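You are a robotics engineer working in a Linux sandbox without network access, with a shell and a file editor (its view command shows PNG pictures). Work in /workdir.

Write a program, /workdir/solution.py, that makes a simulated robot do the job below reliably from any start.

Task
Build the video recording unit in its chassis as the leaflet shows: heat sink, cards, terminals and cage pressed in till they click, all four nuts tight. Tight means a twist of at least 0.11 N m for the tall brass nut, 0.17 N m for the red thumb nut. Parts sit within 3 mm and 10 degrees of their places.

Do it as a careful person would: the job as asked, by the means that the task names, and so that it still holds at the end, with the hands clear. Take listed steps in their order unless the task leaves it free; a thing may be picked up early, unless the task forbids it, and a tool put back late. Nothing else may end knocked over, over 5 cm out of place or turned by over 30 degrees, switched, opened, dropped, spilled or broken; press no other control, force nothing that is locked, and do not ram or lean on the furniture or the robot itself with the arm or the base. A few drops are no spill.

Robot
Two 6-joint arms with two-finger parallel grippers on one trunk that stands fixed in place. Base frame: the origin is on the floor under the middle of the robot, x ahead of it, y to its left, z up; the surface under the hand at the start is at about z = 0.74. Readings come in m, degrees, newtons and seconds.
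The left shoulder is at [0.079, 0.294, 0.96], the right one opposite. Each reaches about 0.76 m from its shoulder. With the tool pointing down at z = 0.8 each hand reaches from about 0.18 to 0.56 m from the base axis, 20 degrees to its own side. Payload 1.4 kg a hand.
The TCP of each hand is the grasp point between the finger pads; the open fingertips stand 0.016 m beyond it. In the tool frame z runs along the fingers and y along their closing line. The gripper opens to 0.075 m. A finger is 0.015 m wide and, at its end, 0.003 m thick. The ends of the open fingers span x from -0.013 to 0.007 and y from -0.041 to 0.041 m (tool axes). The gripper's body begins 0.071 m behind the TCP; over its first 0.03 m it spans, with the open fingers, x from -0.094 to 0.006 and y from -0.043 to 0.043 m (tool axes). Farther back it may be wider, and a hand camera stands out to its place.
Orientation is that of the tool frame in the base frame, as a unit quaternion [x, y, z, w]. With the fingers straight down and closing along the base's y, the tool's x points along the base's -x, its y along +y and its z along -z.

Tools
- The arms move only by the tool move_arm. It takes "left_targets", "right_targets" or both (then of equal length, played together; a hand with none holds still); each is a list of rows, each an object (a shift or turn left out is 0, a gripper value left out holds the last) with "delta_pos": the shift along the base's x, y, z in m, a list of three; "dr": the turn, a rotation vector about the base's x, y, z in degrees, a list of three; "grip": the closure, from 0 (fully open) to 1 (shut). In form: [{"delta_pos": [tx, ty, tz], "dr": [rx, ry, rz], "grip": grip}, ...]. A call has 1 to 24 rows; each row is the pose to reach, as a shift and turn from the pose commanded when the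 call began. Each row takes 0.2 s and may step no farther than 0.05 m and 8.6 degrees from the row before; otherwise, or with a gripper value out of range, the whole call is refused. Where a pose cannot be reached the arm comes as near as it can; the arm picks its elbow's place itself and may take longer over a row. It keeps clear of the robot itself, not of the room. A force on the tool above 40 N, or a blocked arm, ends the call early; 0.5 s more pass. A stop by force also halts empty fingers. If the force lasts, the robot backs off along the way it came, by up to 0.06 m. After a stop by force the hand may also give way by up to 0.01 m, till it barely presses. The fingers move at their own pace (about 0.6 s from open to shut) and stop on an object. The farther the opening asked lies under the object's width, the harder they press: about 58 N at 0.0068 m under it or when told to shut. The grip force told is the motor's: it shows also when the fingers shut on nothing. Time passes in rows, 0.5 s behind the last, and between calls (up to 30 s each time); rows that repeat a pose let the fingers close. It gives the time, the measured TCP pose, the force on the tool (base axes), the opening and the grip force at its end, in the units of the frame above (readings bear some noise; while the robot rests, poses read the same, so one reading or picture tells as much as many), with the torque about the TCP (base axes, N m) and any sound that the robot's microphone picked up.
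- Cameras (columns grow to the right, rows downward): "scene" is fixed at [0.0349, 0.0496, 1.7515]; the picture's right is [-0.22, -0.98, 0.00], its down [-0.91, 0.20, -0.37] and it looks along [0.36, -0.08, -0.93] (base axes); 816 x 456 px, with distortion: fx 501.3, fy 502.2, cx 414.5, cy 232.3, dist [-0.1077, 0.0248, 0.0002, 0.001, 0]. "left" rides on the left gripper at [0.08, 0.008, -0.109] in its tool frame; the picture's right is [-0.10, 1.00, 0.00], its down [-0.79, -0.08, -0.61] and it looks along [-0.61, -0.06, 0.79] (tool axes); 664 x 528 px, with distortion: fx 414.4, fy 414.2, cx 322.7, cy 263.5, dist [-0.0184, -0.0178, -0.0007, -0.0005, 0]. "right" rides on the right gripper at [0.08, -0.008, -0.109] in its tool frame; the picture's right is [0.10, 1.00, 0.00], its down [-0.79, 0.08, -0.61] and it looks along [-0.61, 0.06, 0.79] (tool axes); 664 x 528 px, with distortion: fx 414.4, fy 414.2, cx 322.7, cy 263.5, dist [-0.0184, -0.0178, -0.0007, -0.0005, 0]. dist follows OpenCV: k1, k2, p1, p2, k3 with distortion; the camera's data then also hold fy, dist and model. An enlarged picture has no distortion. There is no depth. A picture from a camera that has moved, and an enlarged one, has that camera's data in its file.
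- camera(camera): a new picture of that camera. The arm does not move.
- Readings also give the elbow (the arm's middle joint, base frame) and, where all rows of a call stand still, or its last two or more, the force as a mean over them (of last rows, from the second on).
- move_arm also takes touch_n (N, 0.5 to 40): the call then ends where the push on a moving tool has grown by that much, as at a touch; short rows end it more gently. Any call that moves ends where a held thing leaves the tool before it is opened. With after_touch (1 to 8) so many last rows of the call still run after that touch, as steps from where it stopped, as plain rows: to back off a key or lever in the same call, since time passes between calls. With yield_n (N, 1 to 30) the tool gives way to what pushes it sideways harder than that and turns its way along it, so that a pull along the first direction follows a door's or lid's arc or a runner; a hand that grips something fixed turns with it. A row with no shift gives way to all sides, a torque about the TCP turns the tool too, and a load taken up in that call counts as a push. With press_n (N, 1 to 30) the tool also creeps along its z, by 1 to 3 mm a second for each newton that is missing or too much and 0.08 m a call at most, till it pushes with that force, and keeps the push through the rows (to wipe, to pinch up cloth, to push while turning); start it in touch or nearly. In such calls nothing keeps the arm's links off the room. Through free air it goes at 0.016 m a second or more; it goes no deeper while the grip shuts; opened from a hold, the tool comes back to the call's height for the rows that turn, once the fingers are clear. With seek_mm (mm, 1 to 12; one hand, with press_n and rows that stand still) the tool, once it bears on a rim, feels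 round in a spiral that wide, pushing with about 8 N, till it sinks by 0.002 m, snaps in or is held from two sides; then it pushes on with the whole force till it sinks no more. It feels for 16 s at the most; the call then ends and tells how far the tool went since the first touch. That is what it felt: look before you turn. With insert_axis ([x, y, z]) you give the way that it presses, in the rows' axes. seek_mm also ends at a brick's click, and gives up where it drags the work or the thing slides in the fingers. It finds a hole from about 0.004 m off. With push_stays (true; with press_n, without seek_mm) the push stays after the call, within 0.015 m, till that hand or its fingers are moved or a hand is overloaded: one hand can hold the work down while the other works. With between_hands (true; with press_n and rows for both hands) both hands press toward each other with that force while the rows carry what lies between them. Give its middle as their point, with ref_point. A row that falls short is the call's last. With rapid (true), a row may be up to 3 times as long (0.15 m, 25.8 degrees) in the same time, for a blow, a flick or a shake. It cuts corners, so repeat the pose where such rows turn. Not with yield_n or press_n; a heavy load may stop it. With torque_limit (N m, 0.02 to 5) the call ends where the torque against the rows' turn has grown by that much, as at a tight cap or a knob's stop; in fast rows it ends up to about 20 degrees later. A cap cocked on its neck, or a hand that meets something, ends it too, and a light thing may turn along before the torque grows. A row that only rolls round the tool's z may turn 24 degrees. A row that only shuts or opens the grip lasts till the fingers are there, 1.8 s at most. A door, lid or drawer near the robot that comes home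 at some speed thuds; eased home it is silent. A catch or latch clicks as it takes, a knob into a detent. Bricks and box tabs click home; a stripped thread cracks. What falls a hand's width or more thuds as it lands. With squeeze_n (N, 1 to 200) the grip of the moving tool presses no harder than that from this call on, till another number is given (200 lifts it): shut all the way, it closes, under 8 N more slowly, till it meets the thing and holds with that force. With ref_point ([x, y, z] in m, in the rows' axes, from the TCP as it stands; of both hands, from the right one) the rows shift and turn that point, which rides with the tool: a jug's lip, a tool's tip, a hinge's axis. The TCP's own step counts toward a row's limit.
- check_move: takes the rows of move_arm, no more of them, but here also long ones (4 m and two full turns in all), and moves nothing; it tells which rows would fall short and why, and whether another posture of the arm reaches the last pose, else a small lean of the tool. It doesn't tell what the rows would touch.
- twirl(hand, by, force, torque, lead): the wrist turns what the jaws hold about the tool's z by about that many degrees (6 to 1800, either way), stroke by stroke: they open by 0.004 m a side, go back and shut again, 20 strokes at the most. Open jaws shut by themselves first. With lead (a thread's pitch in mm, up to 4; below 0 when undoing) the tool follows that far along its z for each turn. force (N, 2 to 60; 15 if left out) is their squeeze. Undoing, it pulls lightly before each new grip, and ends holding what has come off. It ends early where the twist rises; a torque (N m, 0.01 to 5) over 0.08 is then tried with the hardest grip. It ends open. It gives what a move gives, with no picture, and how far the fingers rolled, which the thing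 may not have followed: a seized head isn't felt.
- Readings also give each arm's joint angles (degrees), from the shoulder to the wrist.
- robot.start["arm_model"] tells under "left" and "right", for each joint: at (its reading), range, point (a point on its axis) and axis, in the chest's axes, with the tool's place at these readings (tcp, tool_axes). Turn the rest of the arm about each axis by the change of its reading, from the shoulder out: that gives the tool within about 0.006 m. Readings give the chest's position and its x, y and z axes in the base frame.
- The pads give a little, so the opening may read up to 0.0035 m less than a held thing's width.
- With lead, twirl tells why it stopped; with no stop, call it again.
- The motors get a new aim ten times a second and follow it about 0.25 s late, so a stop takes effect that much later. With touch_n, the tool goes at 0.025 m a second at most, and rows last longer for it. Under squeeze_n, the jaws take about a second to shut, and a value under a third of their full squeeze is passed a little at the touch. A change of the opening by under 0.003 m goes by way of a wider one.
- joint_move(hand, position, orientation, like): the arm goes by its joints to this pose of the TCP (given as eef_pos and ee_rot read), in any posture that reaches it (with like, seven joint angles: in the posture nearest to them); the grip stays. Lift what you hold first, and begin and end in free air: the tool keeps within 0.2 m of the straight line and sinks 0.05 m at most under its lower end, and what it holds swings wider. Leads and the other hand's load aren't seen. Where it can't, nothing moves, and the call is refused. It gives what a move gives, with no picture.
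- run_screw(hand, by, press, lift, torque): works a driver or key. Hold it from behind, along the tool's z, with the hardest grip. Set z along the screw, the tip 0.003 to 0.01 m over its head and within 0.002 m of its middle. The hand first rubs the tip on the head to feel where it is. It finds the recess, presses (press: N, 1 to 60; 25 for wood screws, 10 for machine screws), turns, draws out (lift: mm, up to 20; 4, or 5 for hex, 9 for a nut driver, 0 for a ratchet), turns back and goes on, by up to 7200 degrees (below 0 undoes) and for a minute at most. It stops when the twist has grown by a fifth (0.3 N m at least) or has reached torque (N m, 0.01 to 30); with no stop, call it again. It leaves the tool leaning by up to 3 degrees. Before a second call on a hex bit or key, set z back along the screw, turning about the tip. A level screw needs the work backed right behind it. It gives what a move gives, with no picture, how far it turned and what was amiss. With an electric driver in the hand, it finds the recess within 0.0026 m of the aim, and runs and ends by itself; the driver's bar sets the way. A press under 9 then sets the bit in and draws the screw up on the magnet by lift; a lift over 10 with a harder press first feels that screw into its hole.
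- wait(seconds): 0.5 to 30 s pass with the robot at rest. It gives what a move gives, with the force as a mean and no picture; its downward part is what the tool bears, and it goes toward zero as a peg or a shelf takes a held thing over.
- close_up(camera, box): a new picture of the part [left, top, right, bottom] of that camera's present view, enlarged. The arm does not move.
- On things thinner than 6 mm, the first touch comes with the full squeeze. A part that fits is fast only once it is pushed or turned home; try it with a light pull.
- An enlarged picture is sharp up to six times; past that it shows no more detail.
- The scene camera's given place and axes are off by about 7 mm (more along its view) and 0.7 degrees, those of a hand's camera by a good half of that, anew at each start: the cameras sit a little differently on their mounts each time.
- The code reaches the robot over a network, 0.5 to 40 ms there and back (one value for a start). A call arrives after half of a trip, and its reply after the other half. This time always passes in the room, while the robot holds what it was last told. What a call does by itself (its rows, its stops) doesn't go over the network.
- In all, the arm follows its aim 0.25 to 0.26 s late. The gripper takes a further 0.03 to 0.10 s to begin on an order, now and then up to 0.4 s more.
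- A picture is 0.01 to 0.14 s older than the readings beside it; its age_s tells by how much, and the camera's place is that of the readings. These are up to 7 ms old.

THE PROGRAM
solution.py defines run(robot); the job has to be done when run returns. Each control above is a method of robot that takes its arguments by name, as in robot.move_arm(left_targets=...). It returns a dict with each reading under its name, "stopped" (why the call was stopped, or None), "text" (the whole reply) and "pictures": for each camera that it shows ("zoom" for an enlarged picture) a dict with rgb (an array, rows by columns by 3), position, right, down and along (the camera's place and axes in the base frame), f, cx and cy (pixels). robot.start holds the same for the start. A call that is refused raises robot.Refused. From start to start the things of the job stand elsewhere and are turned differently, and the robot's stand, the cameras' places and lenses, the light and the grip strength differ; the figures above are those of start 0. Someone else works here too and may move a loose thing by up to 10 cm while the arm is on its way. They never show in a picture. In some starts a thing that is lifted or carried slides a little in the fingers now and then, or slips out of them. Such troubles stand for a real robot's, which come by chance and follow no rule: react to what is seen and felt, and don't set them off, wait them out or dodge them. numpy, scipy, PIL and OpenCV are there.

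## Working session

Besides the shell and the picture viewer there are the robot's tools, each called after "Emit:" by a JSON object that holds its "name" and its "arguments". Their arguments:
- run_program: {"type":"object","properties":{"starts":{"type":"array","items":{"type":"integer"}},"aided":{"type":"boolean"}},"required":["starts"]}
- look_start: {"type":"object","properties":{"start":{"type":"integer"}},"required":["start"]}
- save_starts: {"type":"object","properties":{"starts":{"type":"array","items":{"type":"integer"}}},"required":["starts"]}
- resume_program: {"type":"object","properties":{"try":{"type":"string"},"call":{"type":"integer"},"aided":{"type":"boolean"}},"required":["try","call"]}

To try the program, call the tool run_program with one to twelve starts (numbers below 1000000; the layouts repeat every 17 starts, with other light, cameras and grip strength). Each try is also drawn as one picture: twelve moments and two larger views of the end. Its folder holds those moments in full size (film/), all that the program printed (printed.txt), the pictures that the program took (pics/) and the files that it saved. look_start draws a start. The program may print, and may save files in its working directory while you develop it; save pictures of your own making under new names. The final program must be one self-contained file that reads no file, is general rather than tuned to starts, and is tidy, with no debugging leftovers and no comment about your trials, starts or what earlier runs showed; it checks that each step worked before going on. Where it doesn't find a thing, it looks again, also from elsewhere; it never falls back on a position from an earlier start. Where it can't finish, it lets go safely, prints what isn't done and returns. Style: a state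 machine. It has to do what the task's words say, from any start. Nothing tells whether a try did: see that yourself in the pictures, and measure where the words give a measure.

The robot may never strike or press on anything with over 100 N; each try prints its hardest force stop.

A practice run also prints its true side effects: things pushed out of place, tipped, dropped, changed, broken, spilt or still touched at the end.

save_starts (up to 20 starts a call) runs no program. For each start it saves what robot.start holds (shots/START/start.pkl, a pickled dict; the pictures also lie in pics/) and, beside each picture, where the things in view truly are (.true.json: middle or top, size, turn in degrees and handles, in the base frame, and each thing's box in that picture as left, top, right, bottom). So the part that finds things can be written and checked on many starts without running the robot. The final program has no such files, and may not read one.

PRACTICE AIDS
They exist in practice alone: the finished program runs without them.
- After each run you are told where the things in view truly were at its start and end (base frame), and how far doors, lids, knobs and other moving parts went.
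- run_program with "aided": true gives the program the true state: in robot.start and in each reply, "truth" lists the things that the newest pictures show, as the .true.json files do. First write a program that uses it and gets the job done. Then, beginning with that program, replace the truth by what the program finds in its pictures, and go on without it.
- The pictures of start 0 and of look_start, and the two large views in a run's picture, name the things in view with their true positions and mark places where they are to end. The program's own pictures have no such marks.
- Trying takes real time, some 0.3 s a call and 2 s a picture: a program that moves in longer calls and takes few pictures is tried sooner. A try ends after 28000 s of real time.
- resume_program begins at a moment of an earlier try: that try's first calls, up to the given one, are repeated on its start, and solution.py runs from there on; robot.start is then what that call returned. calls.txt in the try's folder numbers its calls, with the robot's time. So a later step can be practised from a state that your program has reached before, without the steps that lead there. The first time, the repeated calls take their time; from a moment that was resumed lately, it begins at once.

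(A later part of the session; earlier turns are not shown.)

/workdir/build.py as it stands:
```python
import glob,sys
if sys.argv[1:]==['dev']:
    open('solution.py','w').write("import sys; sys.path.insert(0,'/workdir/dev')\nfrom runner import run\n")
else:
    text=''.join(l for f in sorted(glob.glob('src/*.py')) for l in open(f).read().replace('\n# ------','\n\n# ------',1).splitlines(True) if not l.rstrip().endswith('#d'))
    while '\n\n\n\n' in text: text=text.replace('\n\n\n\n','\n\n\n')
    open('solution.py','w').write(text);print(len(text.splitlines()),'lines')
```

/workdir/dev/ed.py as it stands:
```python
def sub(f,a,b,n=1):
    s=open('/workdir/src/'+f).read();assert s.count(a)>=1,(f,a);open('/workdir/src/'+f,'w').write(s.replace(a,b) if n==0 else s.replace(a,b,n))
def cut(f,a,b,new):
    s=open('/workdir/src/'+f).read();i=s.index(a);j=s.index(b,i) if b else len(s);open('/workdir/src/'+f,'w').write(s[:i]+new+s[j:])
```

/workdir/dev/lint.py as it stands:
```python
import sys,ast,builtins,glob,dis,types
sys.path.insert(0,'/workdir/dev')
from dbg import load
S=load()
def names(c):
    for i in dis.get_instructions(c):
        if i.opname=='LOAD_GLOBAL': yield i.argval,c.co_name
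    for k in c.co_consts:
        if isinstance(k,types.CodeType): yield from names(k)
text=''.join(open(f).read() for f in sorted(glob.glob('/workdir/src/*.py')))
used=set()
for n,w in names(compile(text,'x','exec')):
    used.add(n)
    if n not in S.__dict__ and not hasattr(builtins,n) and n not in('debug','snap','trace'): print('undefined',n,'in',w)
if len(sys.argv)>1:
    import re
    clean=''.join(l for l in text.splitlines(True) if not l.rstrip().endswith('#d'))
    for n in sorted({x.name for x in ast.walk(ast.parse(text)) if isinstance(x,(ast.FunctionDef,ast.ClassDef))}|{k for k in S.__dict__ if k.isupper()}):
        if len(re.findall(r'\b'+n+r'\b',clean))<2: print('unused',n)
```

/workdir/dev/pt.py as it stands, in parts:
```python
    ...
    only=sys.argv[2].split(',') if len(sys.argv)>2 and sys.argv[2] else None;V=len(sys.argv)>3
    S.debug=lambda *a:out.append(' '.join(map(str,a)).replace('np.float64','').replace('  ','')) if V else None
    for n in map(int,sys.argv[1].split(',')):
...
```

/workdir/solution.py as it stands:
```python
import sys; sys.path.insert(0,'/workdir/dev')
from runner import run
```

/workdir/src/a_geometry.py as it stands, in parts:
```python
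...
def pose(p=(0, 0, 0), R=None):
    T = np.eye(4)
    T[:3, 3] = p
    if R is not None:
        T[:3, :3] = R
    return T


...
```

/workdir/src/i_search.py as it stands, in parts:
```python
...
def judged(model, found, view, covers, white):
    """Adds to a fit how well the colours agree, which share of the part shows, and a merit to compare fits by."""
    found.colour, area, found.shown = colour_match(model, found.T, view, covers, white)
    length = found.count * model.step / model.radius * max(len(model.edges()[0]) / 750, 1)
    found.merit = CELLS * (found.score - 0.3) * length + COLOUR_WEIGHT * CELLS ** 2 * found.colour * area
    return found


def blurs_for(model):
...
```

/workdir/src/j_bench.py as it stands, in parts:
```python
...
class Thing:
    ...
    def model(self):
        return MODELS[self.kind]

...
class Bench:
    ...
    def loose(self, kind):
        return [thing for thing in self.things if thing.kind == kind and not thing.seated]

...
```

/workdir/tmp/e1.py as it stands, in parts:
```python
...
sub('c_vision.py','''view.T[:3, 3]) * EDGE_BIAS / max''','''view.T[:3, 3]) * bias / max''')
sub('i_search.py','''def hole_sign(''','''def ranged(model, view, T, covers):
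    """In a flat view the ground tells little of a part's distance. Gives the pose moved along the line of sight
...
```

```bash
cd /workdir; cat > tmp/e2.py <<'E'
from ed import *
sub('i_search.py','''    """Adds to a fit how well the colours agree, which share of the part shows, and a merit to compare fits by."""''',
'''    """Adds to a fit how well the colours agree, which share of the part shows, and a merit to compare fits by.
    A large part whose edges all fit may have lost its colour in the glare."""''')
sub('i_search.py','''found.colour * area
    return found''','''found.colour * area
    if model.radius > 50 and found.score > 0.78:
        found.colour = max(found.colour, 0.5)
    return found''')
E
PYTHONPATH=dev python tmp/e2.py; python build.py dev; for n in 117 118 119 120 123 125; do echo $n; cat runs/032_start$n/printed.txt; tail -1 runs/032_start$n/calls.txt; done; grep -h "TROUBLE\|!!" runs/030_*/debug.txt | cut -c13-110 | sed 's/[0-9.-]\+/N/g' | sort | uniq -c | sort -rn | head -30
```

```text
117
Trouble in carry: the arm was stopped on its way
Trouble in grip: something is in the hand's way
Trouble in carry: the arm was stopped on its way
Trouble in carry: the arm was stopped on its way
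Trouble in release: the arm was stopped
Trouble in align: the arm was stopped
The unit is built.
1243 2040.1 s move_arm
118
Trouble in grip: the fingers did not close on the memory card
The unit is built.
1155 1945.5 s move_arm
119
Trouble in lower: the brass nut does not go in
Trouble in lower: the brass nut does not go in
Trouble in lower: the brass nut does not go in
The unit is built.
1196 1981.9 s wait
120
Trouble in carry: the arm was stopped on its way
The unit is built.
1261 2104.7 s wait
123
Trouble in lower: the filter does not go in
The unit is built.
1123 1883.6 s move_arm
125
Trouble in lower: the disk does not go in
Trouble in lower: the disk does not go in
The unit is built.
1143 1939.0 s move_arm
      7 TROUBLE in lower: the disk does not go in
      4 TROUBLE in lower: the red nut does not go in
      3 TROUBLE in press: the terminal does not click
      3 TROUBLE in lower: the brass nut does not go in
      3   !! move_arm stopped in row N (left hand): the arm was blocked (hand on something outside); the c
      2 TROUBLE in carry: the arm was stopped on its way
      2 TROUBLE in approach: the arm was stopped on its way
      2   !! move_arm stopped in row N (right hand): the held thing left the tool; the commanded pose is n
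      1 TROUBLE in release: something is in the hand's way
      1 TROUBLE in press: the memory card does not click
      1 TROUBLE in grip: the fingers did not close on the power card
      1 TROUBLE in grip: the arm was stopped
      1 TROUBLE in align: the arm was stopped
      1   !! move_arm stopped in row N (right hand): the arm was blocked; the commanded pose is now the me
      1   !! move_arm stopped in row N (right hand): the arm was blocked (hand on something outside); the 
      1   !! move_arm right hand out of reach, approached as far as the arm can: row N (row N: the arm wou
      1   !! move_arm right hand out of reach, approached as far as the arm can: row N (row N: the arm w
      1   !! move_arm right hand out of reach, approached as far as the arm can: row N (row N: joint N at 
      1   !! move_arm right hand out of reach, approached as far as the arm can: row N (row N: joint N a
```

View /workdir/runs/032_start117/film.png

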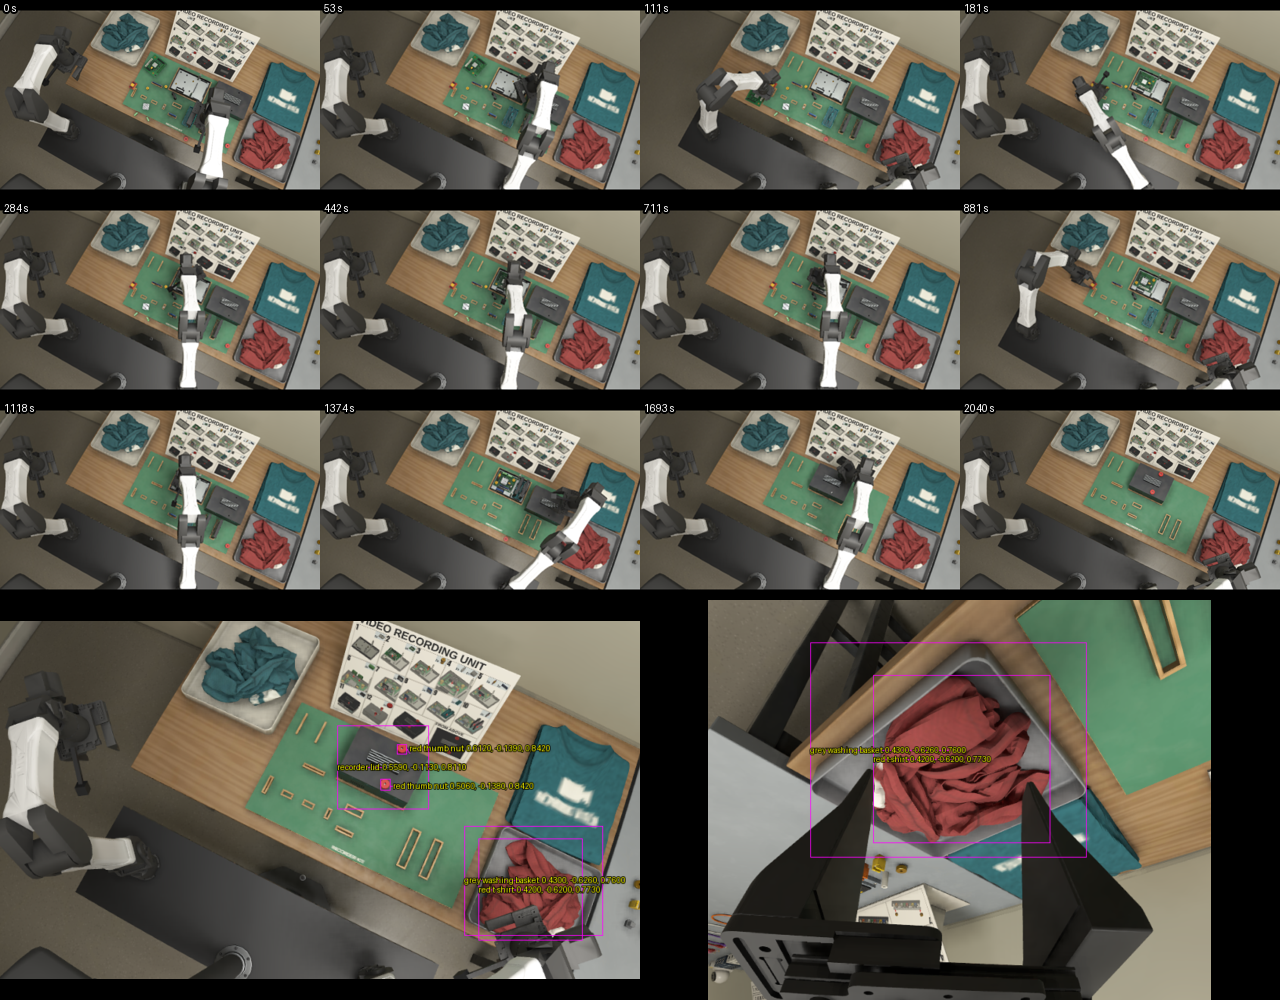

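```bash
cd /workdir; ls runs/032_start117/pics | grep png | sed 's/.png//' | sort -n | tr '\n' ' ' | sed 's/_left/L/g;s/_right/R/g;s/_zoom/z/g' | cut -c900-2500; grep -h -B12 -A6 "arm was stopped\|hand's way" runs/030_start100/debug.txt runs/030_start86/debug.txt| cut -c1-200 | grep -v "true\|settle" | sed 's/np.float64//g' | head -60
```

```text
 890z 897R 898z 900R 901z 903R 904z 906R 907z 920R 921z 925R 926z 932R 933z 939R 940z 943R 944z 948R 949z 967R 968z 970R 971z 973R 974z 976R 977z 979R 980z 982R 983z 985R 986z 988R 989z 1009R 1010z 1013R 1014z 1031R 1032z 1047R 1048z 1058R 1059z 1062R 1063z 1068R 1069z 1080R 1081z 1083R 1084z 1094R 1095z 1097R 1098z 1104R 1105z 1114R 1115z 1117R 1118z 1203R 1204z 1207R 1208z 1215R 1216z 1222R 1223z 1232R 1233z 1236R 1237z 1309R 1310z 
 942 1462.1   direct inf; pick [inf, inf] seat [(22.9), inf]
 942 1462.1   direct inf; pick [inf, (7.1)] seat [(8.2), (26.4)]
 942 1462.1 plan 46.0 right w28 lean 20>18 onto ground [  -0. -218.   41.] > [-160. -178.    0.]
 945 1467.8   register 0.81 n596 shift 1.7 miss [ 0.3 -0.4  0.1  0.1  0.3 -0.2] 
 945 1467.8   seen 0.85 c0.88 s0.73 moved 0.9 0.2
 949 1472.8   at grip: miss [ 0.4 -0.4  1.1] 0.2 force [-2.9  0.2  0.1]
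 950 1473.8   closed: width 29.0 of 28.0 squeeze 53.6 miss [ 0.4 -0.1 -0.5]
 954 1481.5   !! move_arm right hand out of reach, approached as far as the arm can: row 13 (row 13: joint 4 at its end (1 is at the shoulder); short by 0.002 m and 4.0 degrees
 955 1482.5 TROUBLE in carry: the arm was stopped on its way
 957 1484.6 UNSTEADY right [-0.  -0.2  0.8 -0.3 -0.  -0. ] [-0.9 -0.4 -1.6 -0.1  0.3  0. ]
 963 1493.0   register 0.58 n77 shift 1.6 miss [-0.3  1.7  0.3  0.3  0.3 -0.1] 
 963 1493.0   held 0.85/0.85 e179/182 from anchor [-0.6 -0.1  2.2  0.2 -9.2  0.2] 
 966 1499.1   !! move_arm right hand out of reach, approached as far as the arm can: row 1 (row 1: joint 4 at its end (1 is at the shoulder); short by 0.007 m and 3.0 degrees)
 967 1500.1 TROUBLE in align: the arm was stopped
 971 1502.3   register 0.71 n91 shift 1.5 miss [-0.  -0.2  0.5 -0.4  0.1 -0. ] 
 971 1502.3   held 0.86/0.87 e184/186 from anchor [-0.6 -0.1  2.3  0.2 -9.2  0.1] 
 975 1506.0   register 0.68 n85 shift 1.5 miss [ 0.3  0.7  0.9 -0.6  0.  -0. ] 
 975 1506.0   held 0.87/0.87 e187/189 from anchor [-0.6 -0.1  2.2  0.2 -9.2  0.1] 
 977 1509.4   lowered to 0.0: [-0.1  0.3  2.8 -0.1  0.1 -0.1] 
 985 1518.2 TROUBLE in release: something is in the hand's way
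 988 1521.8   direct 33.9; pick [(2.9), (0.2)] seat [(22.9), inf]
 988 1521.8   direct 26.0; pick [(2.9), (0.2)] seat [(8.2), (26.2)]
 988 1521.8 plan 33.0 left w28 lean 66>66 onto seat [-160. -177.   44.] > [ 3.  0. 20.]
```

```bash
cd /workdir; cat > tmp/h9.py <<'E'
import os
if os.getcwd().endswith('start116'):
    orig=S.Job.next_step
    def ns(self):
        if self.todo and self.todo[0].kind=='cage':
            lid=self.bench.loose('lid')[0];lid.T=S.pose((7,-147,23))
        return orig(self)
    S.Job.next_step=ns
E
echo '{"keep":0,"until":"t>3300","hook":"/workdir/tmp/h9.py"}' > dev/cfg.json; python build.py dev; python dev/lint.py | tail -5; rm -rf runs/02[0-5]_*/pics runs/02[0-5]_*/snaps; df -h /workdir | tail -1
```

```text
/dev/vda        252G   14G   68G  17% /
```

Emit:
{"name": "run_program", "arguments": {"starts": [116,121,138,136,137,139,140,143,145,146,151,149], "aided": true}}

```text
start 116: the program ran to its end; ended at 1978 s after 1106 calls; force stops 0; side effects: none; picture: runs/034_start116/film.png
truly, at the start (base frame, m): main board middle [0.592, 0.167, 0.765], turned -90.0 degrees; coin cell middle [0.389, 0.015, 0.76], turned -90.0 degrees; cooling fan middle [0.325, 0.145, 0.77], turned -97.0 degrees; dust filter middle [0.365, -0.045, 0.778], turned -90.0 degrees; video disk middle [0.4, -0.22, 0.785], turned -90.0 degrees; video disk middle [0.4, -0.285, 0.785], turned -90.0 degrees; recorder lid middle [0.568, -0.288, 0.791], turned -90.0 degrees; tall brass nut middle [0.495, 0.21, 0.761], turned 141.0 degrees; tall brass nut middle [0.319, -0.041, 0.761], turned -10.0 degrees; heat sink middle [0.43, 0.286, 0.749], turned 171.0 degrees; memory card middle [0.485, 0.105, 0.764], turned -90.0 degrees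; power card middle [0.434, 0.121, 0.755], turned -85.0 degrees; alarm terminal middle [0.344, 0.225, 0.759], turned -149.0 degrees; alarm terminal middle [0.434, 0.08, 0.759], turned -176.0 degrees; disk cage middle [0.361, -0.141, 0.77], turned 67.0 degrees; red thumb nut middle [0.292, -0.387, 0.749], turned -16.0 degrees
truly, at the end (base frame, m): main board middle [0.569, -0.028, 0.767], turned -91.0 degrees; coin cell middle [0.553, -0.069, 0.771], turned -91.0 degrees; cooling fan middle [0.512, -0.022, 0.776], turned -90.0 degrees; dust filter middle [0.501, -0.022, 0.784], turned -90.0 degrees; video disk middle [0.558, -0.107, 0.794], turned -90.0 degrees; video disk middle [0.558, -0.139, 0.794], turned -90.0 degrees; recorder lid middle [0.559, -0.062, 0.811], turned -90.0 degrees; tall brass nut middle [0.589, -0.068, 0.773], turned -44.0 degrees; heat sink middle [0.565, -0.024, 0.772], turned 89.0 degrees; memory card middle [0.531, -0.036, 0.776], turned -90.0 degrees; power card middle [0.58, 0.014, 0.778], turned -90.0 degrees; alarm terminal middle [0.605, -0.007, 0.771], turned -91.0 degrees; alarm terminal middle [0.605, -0.039, 0.771], turned 89.0 degrees; disk cage middle [0.559, -0.123, 0.776], turned 89.0 degrees; red thumb nut middle [0.506, -0.087, 0.842], turned 156.0 degrees; red thumb nut middle [0.612, -0.088, 0.842], turned -115.0 degrees
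skipped [] left []
calls 1106 t 1977.5 pics 232

start 121: the program ran to its end; ended at 2208 s after 1343 calls; force stops 0; side effects: none; picture: runs/034_start121/film.png
truly, at the start (base frame, m): main board middle [0.636, 0.11, 0.765], turned -22.0 degrees; coin cell middle [0.44, -0.035, 0.76], turned -90.0 degrees; cooling fan middle [0.334, -0.329, 0.765], turned 158.0 degrees; dust filter middle [0.415, -0.095, 0.778], turned -90.0 degrees; video disk middle [0.45, -0.27, 0.785], turned -90.0 degrees; video disk middle [0.45, -0.335, 0.785], turned -90.0 degrees; recorder lid middle [0.618, -0.338, 0.791], turned -90.0 degrees; tall brass nut middle [0.74, 0.107, 0.751], turned -59.0 degrees; tall brass nut middle [0.478, -0.086, 0.761], turned 90.0 degrees; heat sink middle [0.51, 0.19, 0.757], turned -45.0 degrees; memory card middle [0.535, 0.055, 0.764], turned -90.0 degrees; power card middle [0.413, 0.198, 0.747], turned -108.0 degrees; alarm terminal middle [0.337, 0.017, 0.749], turned 120.0 degrees; alarm terminal middle [0.442, -0.078, 0.759], turned 163.0 degrees; disk cage middle [0.346, -0.12, 0.768], turned 11.0 degrees; red thumb nut middle [0.408, -0.222, 0.757], turned -37.0 degrees
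truly, at the end (base frame, m): recorder lid middle [0.61, -0.112, 0.811], turned -90.0 degrees; tall brass nut middle [0.586, -0.038, 0.773], turned 173.0 degrees; heat sink middle [0.616, -0.075, 0.772], turned 90.0 degrees; memory card middle [0.582, -0.086, 0.777], turned -90.0 degrees; power card middle [0.63, -0.036, 0.778], turned -91.0 degrees; alarm terminal middle [0.656, -0.057, 0.771], turned 90.0 degrees; disk cage middle [0.609, -0.173, 0.776], turned -90.0 degrees; red thumb nut middle [0.556, -0.137, 0.842], turned 2.0 degrees; red thumb nut middle [0.662, -0.138, 0.842], turned 68.0 degrees; red t-shirt middle [0.47, -0.62, 0.773]; grey washing basket middle [0.48, -0.626, 0.76], turned -90.0 degrees
skipped [] left []
calls 1343 t 2207.9 pics 254

start 138: the program ran to its end; ended at 2342 s after 1459 calls; force stops 0; side effects: none; picture: runs/034_start138/film.png
truly, at the start (base frame, m): main board middle [0.636, 0.11, 0.765], turned -22.0 degrees; coin cell middle [0.439, -0.035, 0.76], turned -90.0 degrees; cooling fan middle [0.334, -0.329, 0.765], turned 158.0 degrees; dust filter middle [0.415, -0.095, 0.778], turned -90.0 degrees; video disk middle [0.45, -0.27, 0.785], turned -90.0 degrees; video disk middle [0.45, -0.335, 0.785], turned -90.0 degrees; recorder lid middle [0.618, -0.338, 0.791], turned -90.0 degrees; tall brass nut middle [0.74, 0.107, 0.751], turned -59.0 degrees; tall brass nut middle [0.478, -0.086, 0.761], turned 90.0 degrees; heat sink middle [0.51, 0.189, 0.757], turned -45.0 degrees; memory card middle [0.535, 0.055, 0.764], turned -90.0 degrees; power card middle [0.414, 0.198, 0.747], turned -109.0 degrees; alarm terminal middle [0.337, 0.017, 0.749], turned 120.0 degrees; alarm terminal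 middle [0.442, -0.078, 0.759], turned 163.0 degrees; disk cage middle [0.346, -0.12, 0.768], turned 11.0 degrees; red thumb nut middle [0.408, -0.222, 0.757], turned -37.0 degrees
truly, at the end (base frame, m): dust filter middle [0.551, -0.073, 0.784], turned -90.0 degrees; video disk middle [0.608, -0.158, 0.794], turned -91.0 degrees; recorder lid middle [0.609, -0.113, 0.811], turned -90.0 degrees; tall brass nut middle [0.586, -0.038, 0.773], turned -28.0 degrees; heat sink middle [0.616, -0.075, 0.772], turned -91.0 degrees; memory card middle [0.582, -0.086, 0.776], turned -90.0 degrees; power card middle [0.631, -0.036, 0.778], turned -90.0 degrees; alarm terminal middle [0.656, -0.057, 0.771], turned 90.0 degrees; disk cage middle [0.609, -0.174, 0.776], turned -91.0 degrees; red thumb nut middle [0.662, -0.138, 0.842], turned -33.0 degrees; red thumb nut middle [0.556, -0.138, 0.842], turned -90.0 degrees; red t-shirt middle [0.47, -0.62, 0.773]; grey washing basket middle [0.48, -0.626, 0.76], turned -90.0 degrees
skipped [] left []
calls 1459 t 2341.8 pics 285

start 136: the program ran to its end; ended at 1902 s after 1114 calls; force stops 0; side effects: none; picture: runs/034_start136/film.png
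truly, at the start (base frame, m): main board middle [0.379, 0.344, 0.747], turned -88.0 degrees; coin cell middle [0.389, 0.065, 0.76], turned -90.0 degrees; cooling fan middle [0.278, -0.129, 0.745], turned 84.0 degrees; dust filter middle [0.365, 0.005, 0.778], turned -90.0 degrees; video disk middle [0.4, -0.17, 0.785], turned -90.0 degrees; video disk middle [0.4, -0.235, 0.785], turned -90.0 degrees; recorder lid middle [0.548, -0.239, 0.791], turned 81.0 degrees; tall brass nut middle [0.654, 0.196, 0.761], turned 33.0 degrees; tall brass nut middle [0.369, -0.037, 0.761], turned -177.0 degrees; heat sink middle [0.606, 0.131, 0.759], turned -176.0 degrees; memory card middle [0.485, 0.155, 0.764], turned -90.0 degrees; power card middle [0.284, 0.157, 0.756], turned 30.0 degrees; alarm terminal middle [0.355, 0.181, 0.759], turned 29.0 degrees; alarm terminal middle [0.272, -0.076, 0.749], turned -96.0 degrees; disk cage middle [0.4, -0.085, 0.77], turned -90.0 degrees; red thumb nut middle [0.314, -0.327, 0.757], turned 113.0 degrees
truly, at the end (base frame, m): recorder lid middle [0.559, -0.012, 0.811], turned -90.0 degrees; red thumb nut middle [0.506, -0.037, 0.842], turned 37.0 degrees; red thumb nut middle [0.612, -0.038, 0.842], turned 57.0 degrees; red t-shirt middle [0.42, -0.52, 0.773]; grey washing basket middle [0.43, -0.526, 0.76], turned -90.0 degrees
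skipped [] left []
calls 1114 t 1902.0 pics 216

start 137: the program ran to its end; ended at 2221 s after 1352 calls; force stops 0; side effects: none; picture: runs/034_start137/film.png
truly, at the start (base frame, m): main board middle [0.642, 0.267, 0.765], turned -90.0 degrees; coin cell middle [0.439, 0.115, 0.76], turned -90.0 degrees; cooling fan middle [0.377, 0.276, 0.77], turned 167.0 degrees; dust filter middle [0.415, 0.055, 0.778], turned -90.0 degrees; video disk middle [0.45, -0.12, 0.785], turned -90.0 degrees; video disk middle [0.45, -0.185, 0.785], turned -90.0 degrees; recorder lid middle [0.61, -0.181, 0.791], turned 89.0 degrees; tall brass nut middle [0.518, 0.045, 0.761], turned 176.0 degrees; tall brass nut middle [0.669, 0.182, 0.761], turned -133.0 degrees; heat sink middle [0.604, 0.168, 0.759], turned -80.0 degrees; memory card middle [0.535, 0.205, 0.764], turned -90.0 degrees; power card middle [0.361, 0.189, 0.755], turned -23.0 degrees; alarm terminal middle [0.486, 0.325, 0.759], turned 62.0 degrees; alarm terminal middle [0.338, 0.331, 0.752], turned -158.0 degrees; disk cage middle [0.357, -0.001, 0.77], turned -177.0 degrees; red thumb nut middle [0.328, -0.108, 0.747], turned 143.0 degrees
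truly, at the end (base frame, m): recorder lid middle [0.609, 0.039, 0.811], turned -90.0 degrees; red thumb nut middle [0.662, 0.013, 0.842], turned 98.0 degrees; red thumb nut middle [0.556, 0.014, 0.842], turned -173.0 degrees; red t-shirt middle [0.47, -0.47, 0.773]; grey washing basket middle [0.48, -0.476, 0.76], turned -90.0 degrees
skipped [] left []
calls 1352 t 2220.7 pics 236

start 139: the program ran to its end; ended at 2258 s after 1276 calls; force stops 0; side effects: none; picture: runs/034_start139/film.png
truly, at the start (base frame, m): main board middle [0.492, 0.317, 0.765], turned -90.0 degrees; coin cell middle [0.289, 0.165, 0.76], turned -90.0 degrees; cooling fan middle [0.246, 0.309, 0.77], turned -88.0 degrees; dust filter middle [0.265, 0.105, 0.778], turned -90.0 degrees; video disk middle [0.3, -0.07, 0.785], turned -90.0 degrees; video disk middle [0.3, -0.135, 0.785], turned -90.0 degrees; recorder lid middle [0.468, -0.138, 0.791], turned -90.0 degrees; tall brass nut middle [0.24, 0.199, 0.761], turned -166.0 degrees; tall brass nut middle [0.244, 0.419, 0.751], turned -77.0 degrees; heat sink middle [0.238, 0.253, 0.759], turned 35.0 degrees; memory card middle [0.385, 0.255, 0.764], turned -90.0 degrees; power card middle [0.31, 0.394, 0.75], turned -112.0 degrees; alarm terminal middle [0.321, 0.331, 0.759], turned 95.0 degrees; alarm terminal middle [0.329, 0.195, 0.759], turned 149.0 degrees; disk cage middle [0.3, 0.015, 0.77], turned -90.0 degrees; red thumb nut middle [0.206, -0.008, 0.757], turned -171.0 degrees
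truly, at the end (base frame, m): recorder lid middle [0.458, 0.088, 0.811], turned -90.0 degrees; red thumb nut middle [0.512, 0.063, 0.842], turned -163.0 degrees; red thumb nut middle [0.406, 0.063, 0.842], turned 173.0 degrees; red t-shirt middle [0.32, -0.42, 0.773]; grey washing basket middle [0.33, -0.426, 0.76], turned -90.0 degrees; teal t-shirt middle [0.574, 0.551, 0.772]; cream washing basket middle [0.585, 0.56, 0.76], turned -90.0 degrees
skipped [] left []
calls 1276 t 2258.3 pics 356

start 140: the program ran to its end; ended at 2020 s after 1244 calls; force stops 0; side effects: none; picture: runs/034_start140/film.png
truly, at the start (base frame, m): main board middle [0.563, 0.079, 0.765], turned -180.0 degrees; coin cell middle [0.389, -0.035, 0.76], turned -90.0 degrees; cooling fan middle [0.455, 0.144, 0.77], turned -2.0 degrees; dust filter middle [0.365, -0.095, 0.778], turned -90.0 degrees; video disk middle [0.4, -0.27, 0.785], turned -90.0 degrees; video disk middle [0.4, -0.335, 0.785], turned -90.0 degrees; recorder lid middle [0.568, -0.338, 0.791], turned -90.0 degrees; tall brass nut middle [0.309, -0.111, 0.761], turned 106.0 degrees; tall brass nut middle [0.366, -0.234, 0.761], turned 95.0 degrees; heat sink middle [0.443, 0.247, 0.749], turned 45.0 degrees; memory card middle [0.485, 0.055, 0.764], turned -90.0 degrees; power card middle [0.291, -0.065, 0.756], turned -18.0 degrees; alarm terminal middle [0.345, 0.199, 0.749], turned -7.0 degrees; alarm terminal middle [0.324, 0.021, 0.759], turned 45.0 degrees; disk cage middle [0.4, -0.185, 0.77], turned -90.0 degrees; red thumb nut middle [0.325, -0.394, 0.757], turned 66.0 degrees
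truly, at the end (base frame, m): main board middle [0.57, -0.079, 0.767], turned -91.0 degrees; coin cell middle [0.553, -0.12, 0.771], turned -91.0 degrees; cooling fan middle [0.512, -0.073, 0.776], turned 90.0 degrees; recorder lid middle [0.56, -0.113, 0.811], turned -90.0 degrees; tall brass nut middle [0.59, -0.119, 0.773], turned 44.0 degrees; tall brass nut middle [0.536, -0.039, 0.773], turned 98.0 degrees; heat sink middle [0.566, -0.075, 0.772], turned -91.0 degrees; memory card middle [0.531, -0.087, 0.776], turned -91.0 degrees; power card middle [0.58, -0.037, 0.778], turned -90.0 degrees; alarm terminal middle [0.606, -0.058, 0.771], turned -90.0 degrees; alarm terminal middle [0.605, -0.09, 0.771], turned -91.0 degrees; disk cage middle [0.559, -0.174, 0.776], turned -90.0 degrees; red thumb nut middle [0.507, -0.138, 0.842], turned 146.0 degrees; red t-shirt middle [0.42, -0.62, 0.773]; grey washing basket middle [0.43, -0.626, 0.76], turned -90.0 degrees
skipped [] left []
calls 1244 t 2019.8 pics 258

start 143: the program ran to its end; ended at 2104 s after 1270 calls; force stops 0; side effects: none; picture: runs/034_start143/film.png
truly, at the start (base frame, m): main board middle [0.642, 0.267, 0.765], turned -90.0 degrees; coin cell middle [0.439, 0.115, 0.76], turned -90.0 degrees; cooling fan middle [0.475, 0.012, 0.77], turned -170.0 degrees; dust filter middle [0.415, 0.055, 0.778], turned -90.0 degrees; video disk middle [0.45, -0.12, 0.785], turned -90.0 degrees; video disk middle [0.45, -0.185, 0.785], turned -90.0 degrees; recorder lid middle [0.618, -0.188, 0.791], turned -90.0 degrees; tall brass nut middle [0.528, 0.274, 0.761], turned 63.0 degrees; tall brass nut middle [0.414, 0.344, 0.751], turned 59.0 degrees; heat sink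 middle [0.384, 0.213, 0.759], turned -167.0 degrees; memory card middle [0.535, 0.205, 0.764], turned -90.0 degrees; power card middle [0.346, 0.135, 0.756], turned -170.0 degrees; alarm terminal middle [0.335, 0.313, 0.745], turned -87.0 degrees; alarm terminal middle [0.534, 0.351, 0.745], turned 22.0 degrees; disk cage middle [0.383, -0.015, 0.77], turned -92.0 degrees; red thumb nut middle [0.336, -0.151, 0.747], turned -171.0 degrees
truly, at the end (base frame, m): recorder lid middle [0.609, 0.038, 0.811], turned -90.0 degrees; red thumb nut middle [0.556, 0.013, 0.842], turned 105.0 degrees; red thumb nut middle [0.662, 0.013, 0.842], turned -69.0 degrees; red t-shirt middle [0.47, -0.47, 0.773]; grey washing basket middle [0.48, -0.476, 0.76], turned -90.0 degrees
skipped [] left []
calls 1270 t 2104.3 pics 229

start 145: the program ran to its end; ended at 2032 s after 1231 calls; force stops 0; side effects: none; picture: runs/034_start145/film.png
truly, at the start (base frame, m): main board middle [0.577, 0.227, 0.765], turned -70.0 degrees; coin cell middle [0.389, 0.065, 0.76], turned -90.0 degrees; cooling fan middle [0.291, 0.235, 0.766], turned 1.0 degrees; dust filter middle [0.365, 0.005, 0.778], turned -90.0 degrees; video disk middle [0.4, -0.17, 0.785], turned -90.0 degrees; video disk middle [0.4, -0.235, 0.785], turned -90.0 degrees; recorder lid middle [0.568, -0.238, 0.791], turned -90.0 degrees; tall brass nut middle [0.369, 0.182, 0.761], turned -24.0 degrees; tall brass nut middle [0.344, 0.239, 0.761], turned 151.0 degrees; heat sink middle [0.313, 0.135, 0.759], turned 147.0 degrees; memory card middle [0.485, 0.155, 0.764], turned -90.0 degrees; power card middle [0.426, 0.346, 0.756], turned 119.0 degrees; alarm terminal middle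 [0.27, 0.083, 0.749], turned -90.0 degrees; alarm terminal middle [0.313, 0.039, 0.759], turned -17.0 degrees; disk cage middle [0.351, -0.088, 0.77], turned 16.0 degrees; red thumb nut middle [0.424, -0.272, 0.757], turned 83.0 degrees
truly, at the end (base frame, m): recorder lid middle [0.56, -0.012, 0.811], turned -90.0 degrees; red thumb nut middle [0.612, -0.037, 0.842], turned 16.0 degrees; red thumb nut middle [0.506, -0.037, 0.842], turned -12.0 degrees; red t-shirt middle [0.42, -0.52, 0.773]; grey washing basket middle [0.43, -0.526, 0.76], turned -90.0 degrees
skipped [] left []
calls 1231 t 2031.8 pics 229

start 146: the program ran to its end; ended at 1774 s after 1029 calls; force stops 0; side effects: none; picture: runs/034_start146/film.png
truly, at the start (base frame, m): main board middle [0.542, 0.267, 0.765], turned -90.0 degrees; coin cell middle [0.339, 0.115, 0.76], turned -90.0 degrees; cooling fan middle [0.413, 0.254, 0.77], turned -170.0 degrees; dust filter middle [0.315, 0.055, 0.778], turned -90.0 degrees; video disk middle [0.35, -0.12, 0.785], turned -90.0 degrees; video disk middle [0.35, -0.185, 0.785], turned -90.0 degrees; recorder lid middle [0.518, -0.188, 0.791], turned -90.0 degrees; tall brass nut middle [0.34, 0.354, 0.751], turned -68.0 degrees; tall brass nut middle [0.265, 0.267, 0.761], turned 151.0 degrees; heat sink middle [0.287, 0.197, 0.759], turned 58.0 degrees; memory card middle [0.435, 0.205, 0.764], turned -90.0 degrees; power card middle [0.391, 0.11, 0.755], turned 40.0 degrees; alarm terminal middle [0.43, 0.358, 0.745], turned -178.0 degrees; alarm terminal middle [0.303, 0.106, 0.759], turned 155.0 degrees; disk cage middle [0.306, -0.022, 0.77], turned 81.0 degrees; red thumb nut middle [0.272, -0.215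, 0.757], turned -12.0 degrees
truly, at the end (base frame, m): recorder lid middle [0.509, 0.038, 0.811], turned -90.0 degrees; red thumb nut middle [0.563, 0.013, 0.842], turned -83.0 degrees; red thumb nut middle [0.457, 0.013, 0.842], turned -25.0 degrees; red t-shirt middle [0.37, -0.47, 0.773]; grey washing basket middle [0.38, -0.476, 0.76], turned -90.0 degrees; teal t-shirt middle [0.624, 0.501, 0.772]; cream washing basket middle [0.635, 0.51, 0.76], turned -90.0 degrees
skipped [] left []
calls 1029 t 1773.7 pics 201

start 151: the program ran to its end; ended at 1942 s after 1162 calls; force stops 0; side effects: none; picture: runs/034_start151/film.png
truly, at the start (base frame, m): main board middle [0.579, 0.114, 0.765], turned 167.0 degrees; coin cell middle [0.389, -0.035, 0.76], turned -90.0 degrees; cooling fan middle [0.465, -0.059, 0.77], turned -128.0 degrees; dust filter middle [0.365, -0.095, 0.778], turned -90.0 degrees; video disk middle [0.4, -0.27, 0.785], turned -90.0 degrees; video disk middle [0.4, -0.335, 0.785], turned -90.0 degrees; recorder lid middle [0.568, -0.338, 0.791], turned -90.0 degrees; tall brass nut middle [0.493, 0.004, 0.761], turned -84.0 degrees; tall brass nut middle [0.441, 0.09, 0.761], turned 30.0 degrees; heat sink middle [0.348, 0.053, 0.759], turned 107.0 degrees; memory card middle [0.485, 0.055, 0.764], turned -90.0 degrees; power card middle [0.423, 0.172, 0.755], turned -95.0 degrees; alarm terminal middle [0.292, 0.014, 0.749], turned 52.0 degrees; alarm terminal middle [0.288, 0.084, 0.749], turned -21.0 degrees; disk cage middle [0.4, -0.185, 0.77], turned -90.0 degrees; red thumb nut middle [0.348, -0.426, 0.757], turned 128.0 degrees
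truly, at the end (base frame, m): main board middle [0.571, -0.079, 0.767], turned -90.0 degrees; cooling fan middle [0.513, -0.073, 0.776], turned -90.0 degrees; dust filter middle [0.502, -0.073, 0.784], turned -90.0 degrees; video disk middle [0.559, -0.157, 0.794], turned -91.0 degrees; video disk middle [0.559, -0.189, 0.794], turned -91.0 degrees; recorder lid middle [0.56, -0.112, 0.811], turned -90.0 degrees; tall brass nut middle [0.537, -0.038, 0.773], turned 124.0 degrees; heat sink middle [0.567, -0.075, 0.772], turned 90.0 degrees; power card middle [0.581, -0.036, 0.778], turned -90.0 degrees; disk cage middle [0.56, -0.173, 0.776], turned -91.0 degrees; red thumb nut middle [0.613, -0.138, 0.842], turned 155.0 degrees; red thumb nut middle [0.507, -0.137, 0.842], turned -54.0 degrees; red t-shirt middle [0.42, -0.62, 0.773]; grey washing basket middle [0.43, -0.626, 0.76], turned -90.0 degrees
skipped [] left []
calls 1162 t 1941.9 pics 226

start 149: the program ran to its end; ended at 1862 s after 1033 calls; force stops 0; side effects: none; picture: runs/034_start149/film.png
truly, at the start (base frame, m): main board middle [0.238, 0.235, 0.76], turned 57.0 degrees; coin cell middle [0.289, 0.115, 0.76], turned -90.0 degrees; cooling fan middle [0.18, -0.072, 0.76], turned 109.0 degrees; dust filter middle [0.265, 0.055, 0.778], turned -90.0 degrees; video disk middle [0.3, -0.12, 0.785], turned -90.0 degrees; video disk middle [0.3, -0.185, 0.785], turned -90.0 degrees; recorder lid middle [0.468, -0.188, 0.791], turned -90.0 degrees; tall brass nut middle [0.401, 0.253, 0.761], turned 90.0 degrees; tall brass nut middle [0.367, 0.385, 0.751], turned -138.0 degrees; heat sink middle [0.218, 0.365, 0.749], turned -48.0 degrees; memory card middle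 [0.385, 0.205, 0.764], turned -90.0 degrees; power card middle [0.19, 0.056, 0.748], turned 0.0 degrees; alarm terminal middle [0.324, 0.351, 0.745], turned -12.0 degrees; alarm terminal middle [0.297, 0.034, 0.759], turned 117.0 degrees; disk cage middle [0.3, -0.035, 0.77], turned -90.0 degrees; red thumb nut middle [0.187, -0.164, 0.747], turned -80.0 degrees
truly, at the end (base frame, m): recorder lid middle [0.459, 0.038, 0.811], turned -90.0 degrees; red thumb nut middle [0.406, 0.013, 0.842], turned -40.0 degrees; red thumb nut middle [0.512, 0.013, 0.842], turned -17.0 degrees; red t-shirt middle [0.32, -0.47, 0.773]; grey washing basket middle [0.33, -0.476, 0.76], turned -90.0 degrees; teal t-shirt middle [0.574, 0.501, 0.772]; cream washing basket middle [0.585, 0.51, 0.76], turned -90.0 degrees
skipped [] left []
calls 1033 t 1862.5 pics 226
```

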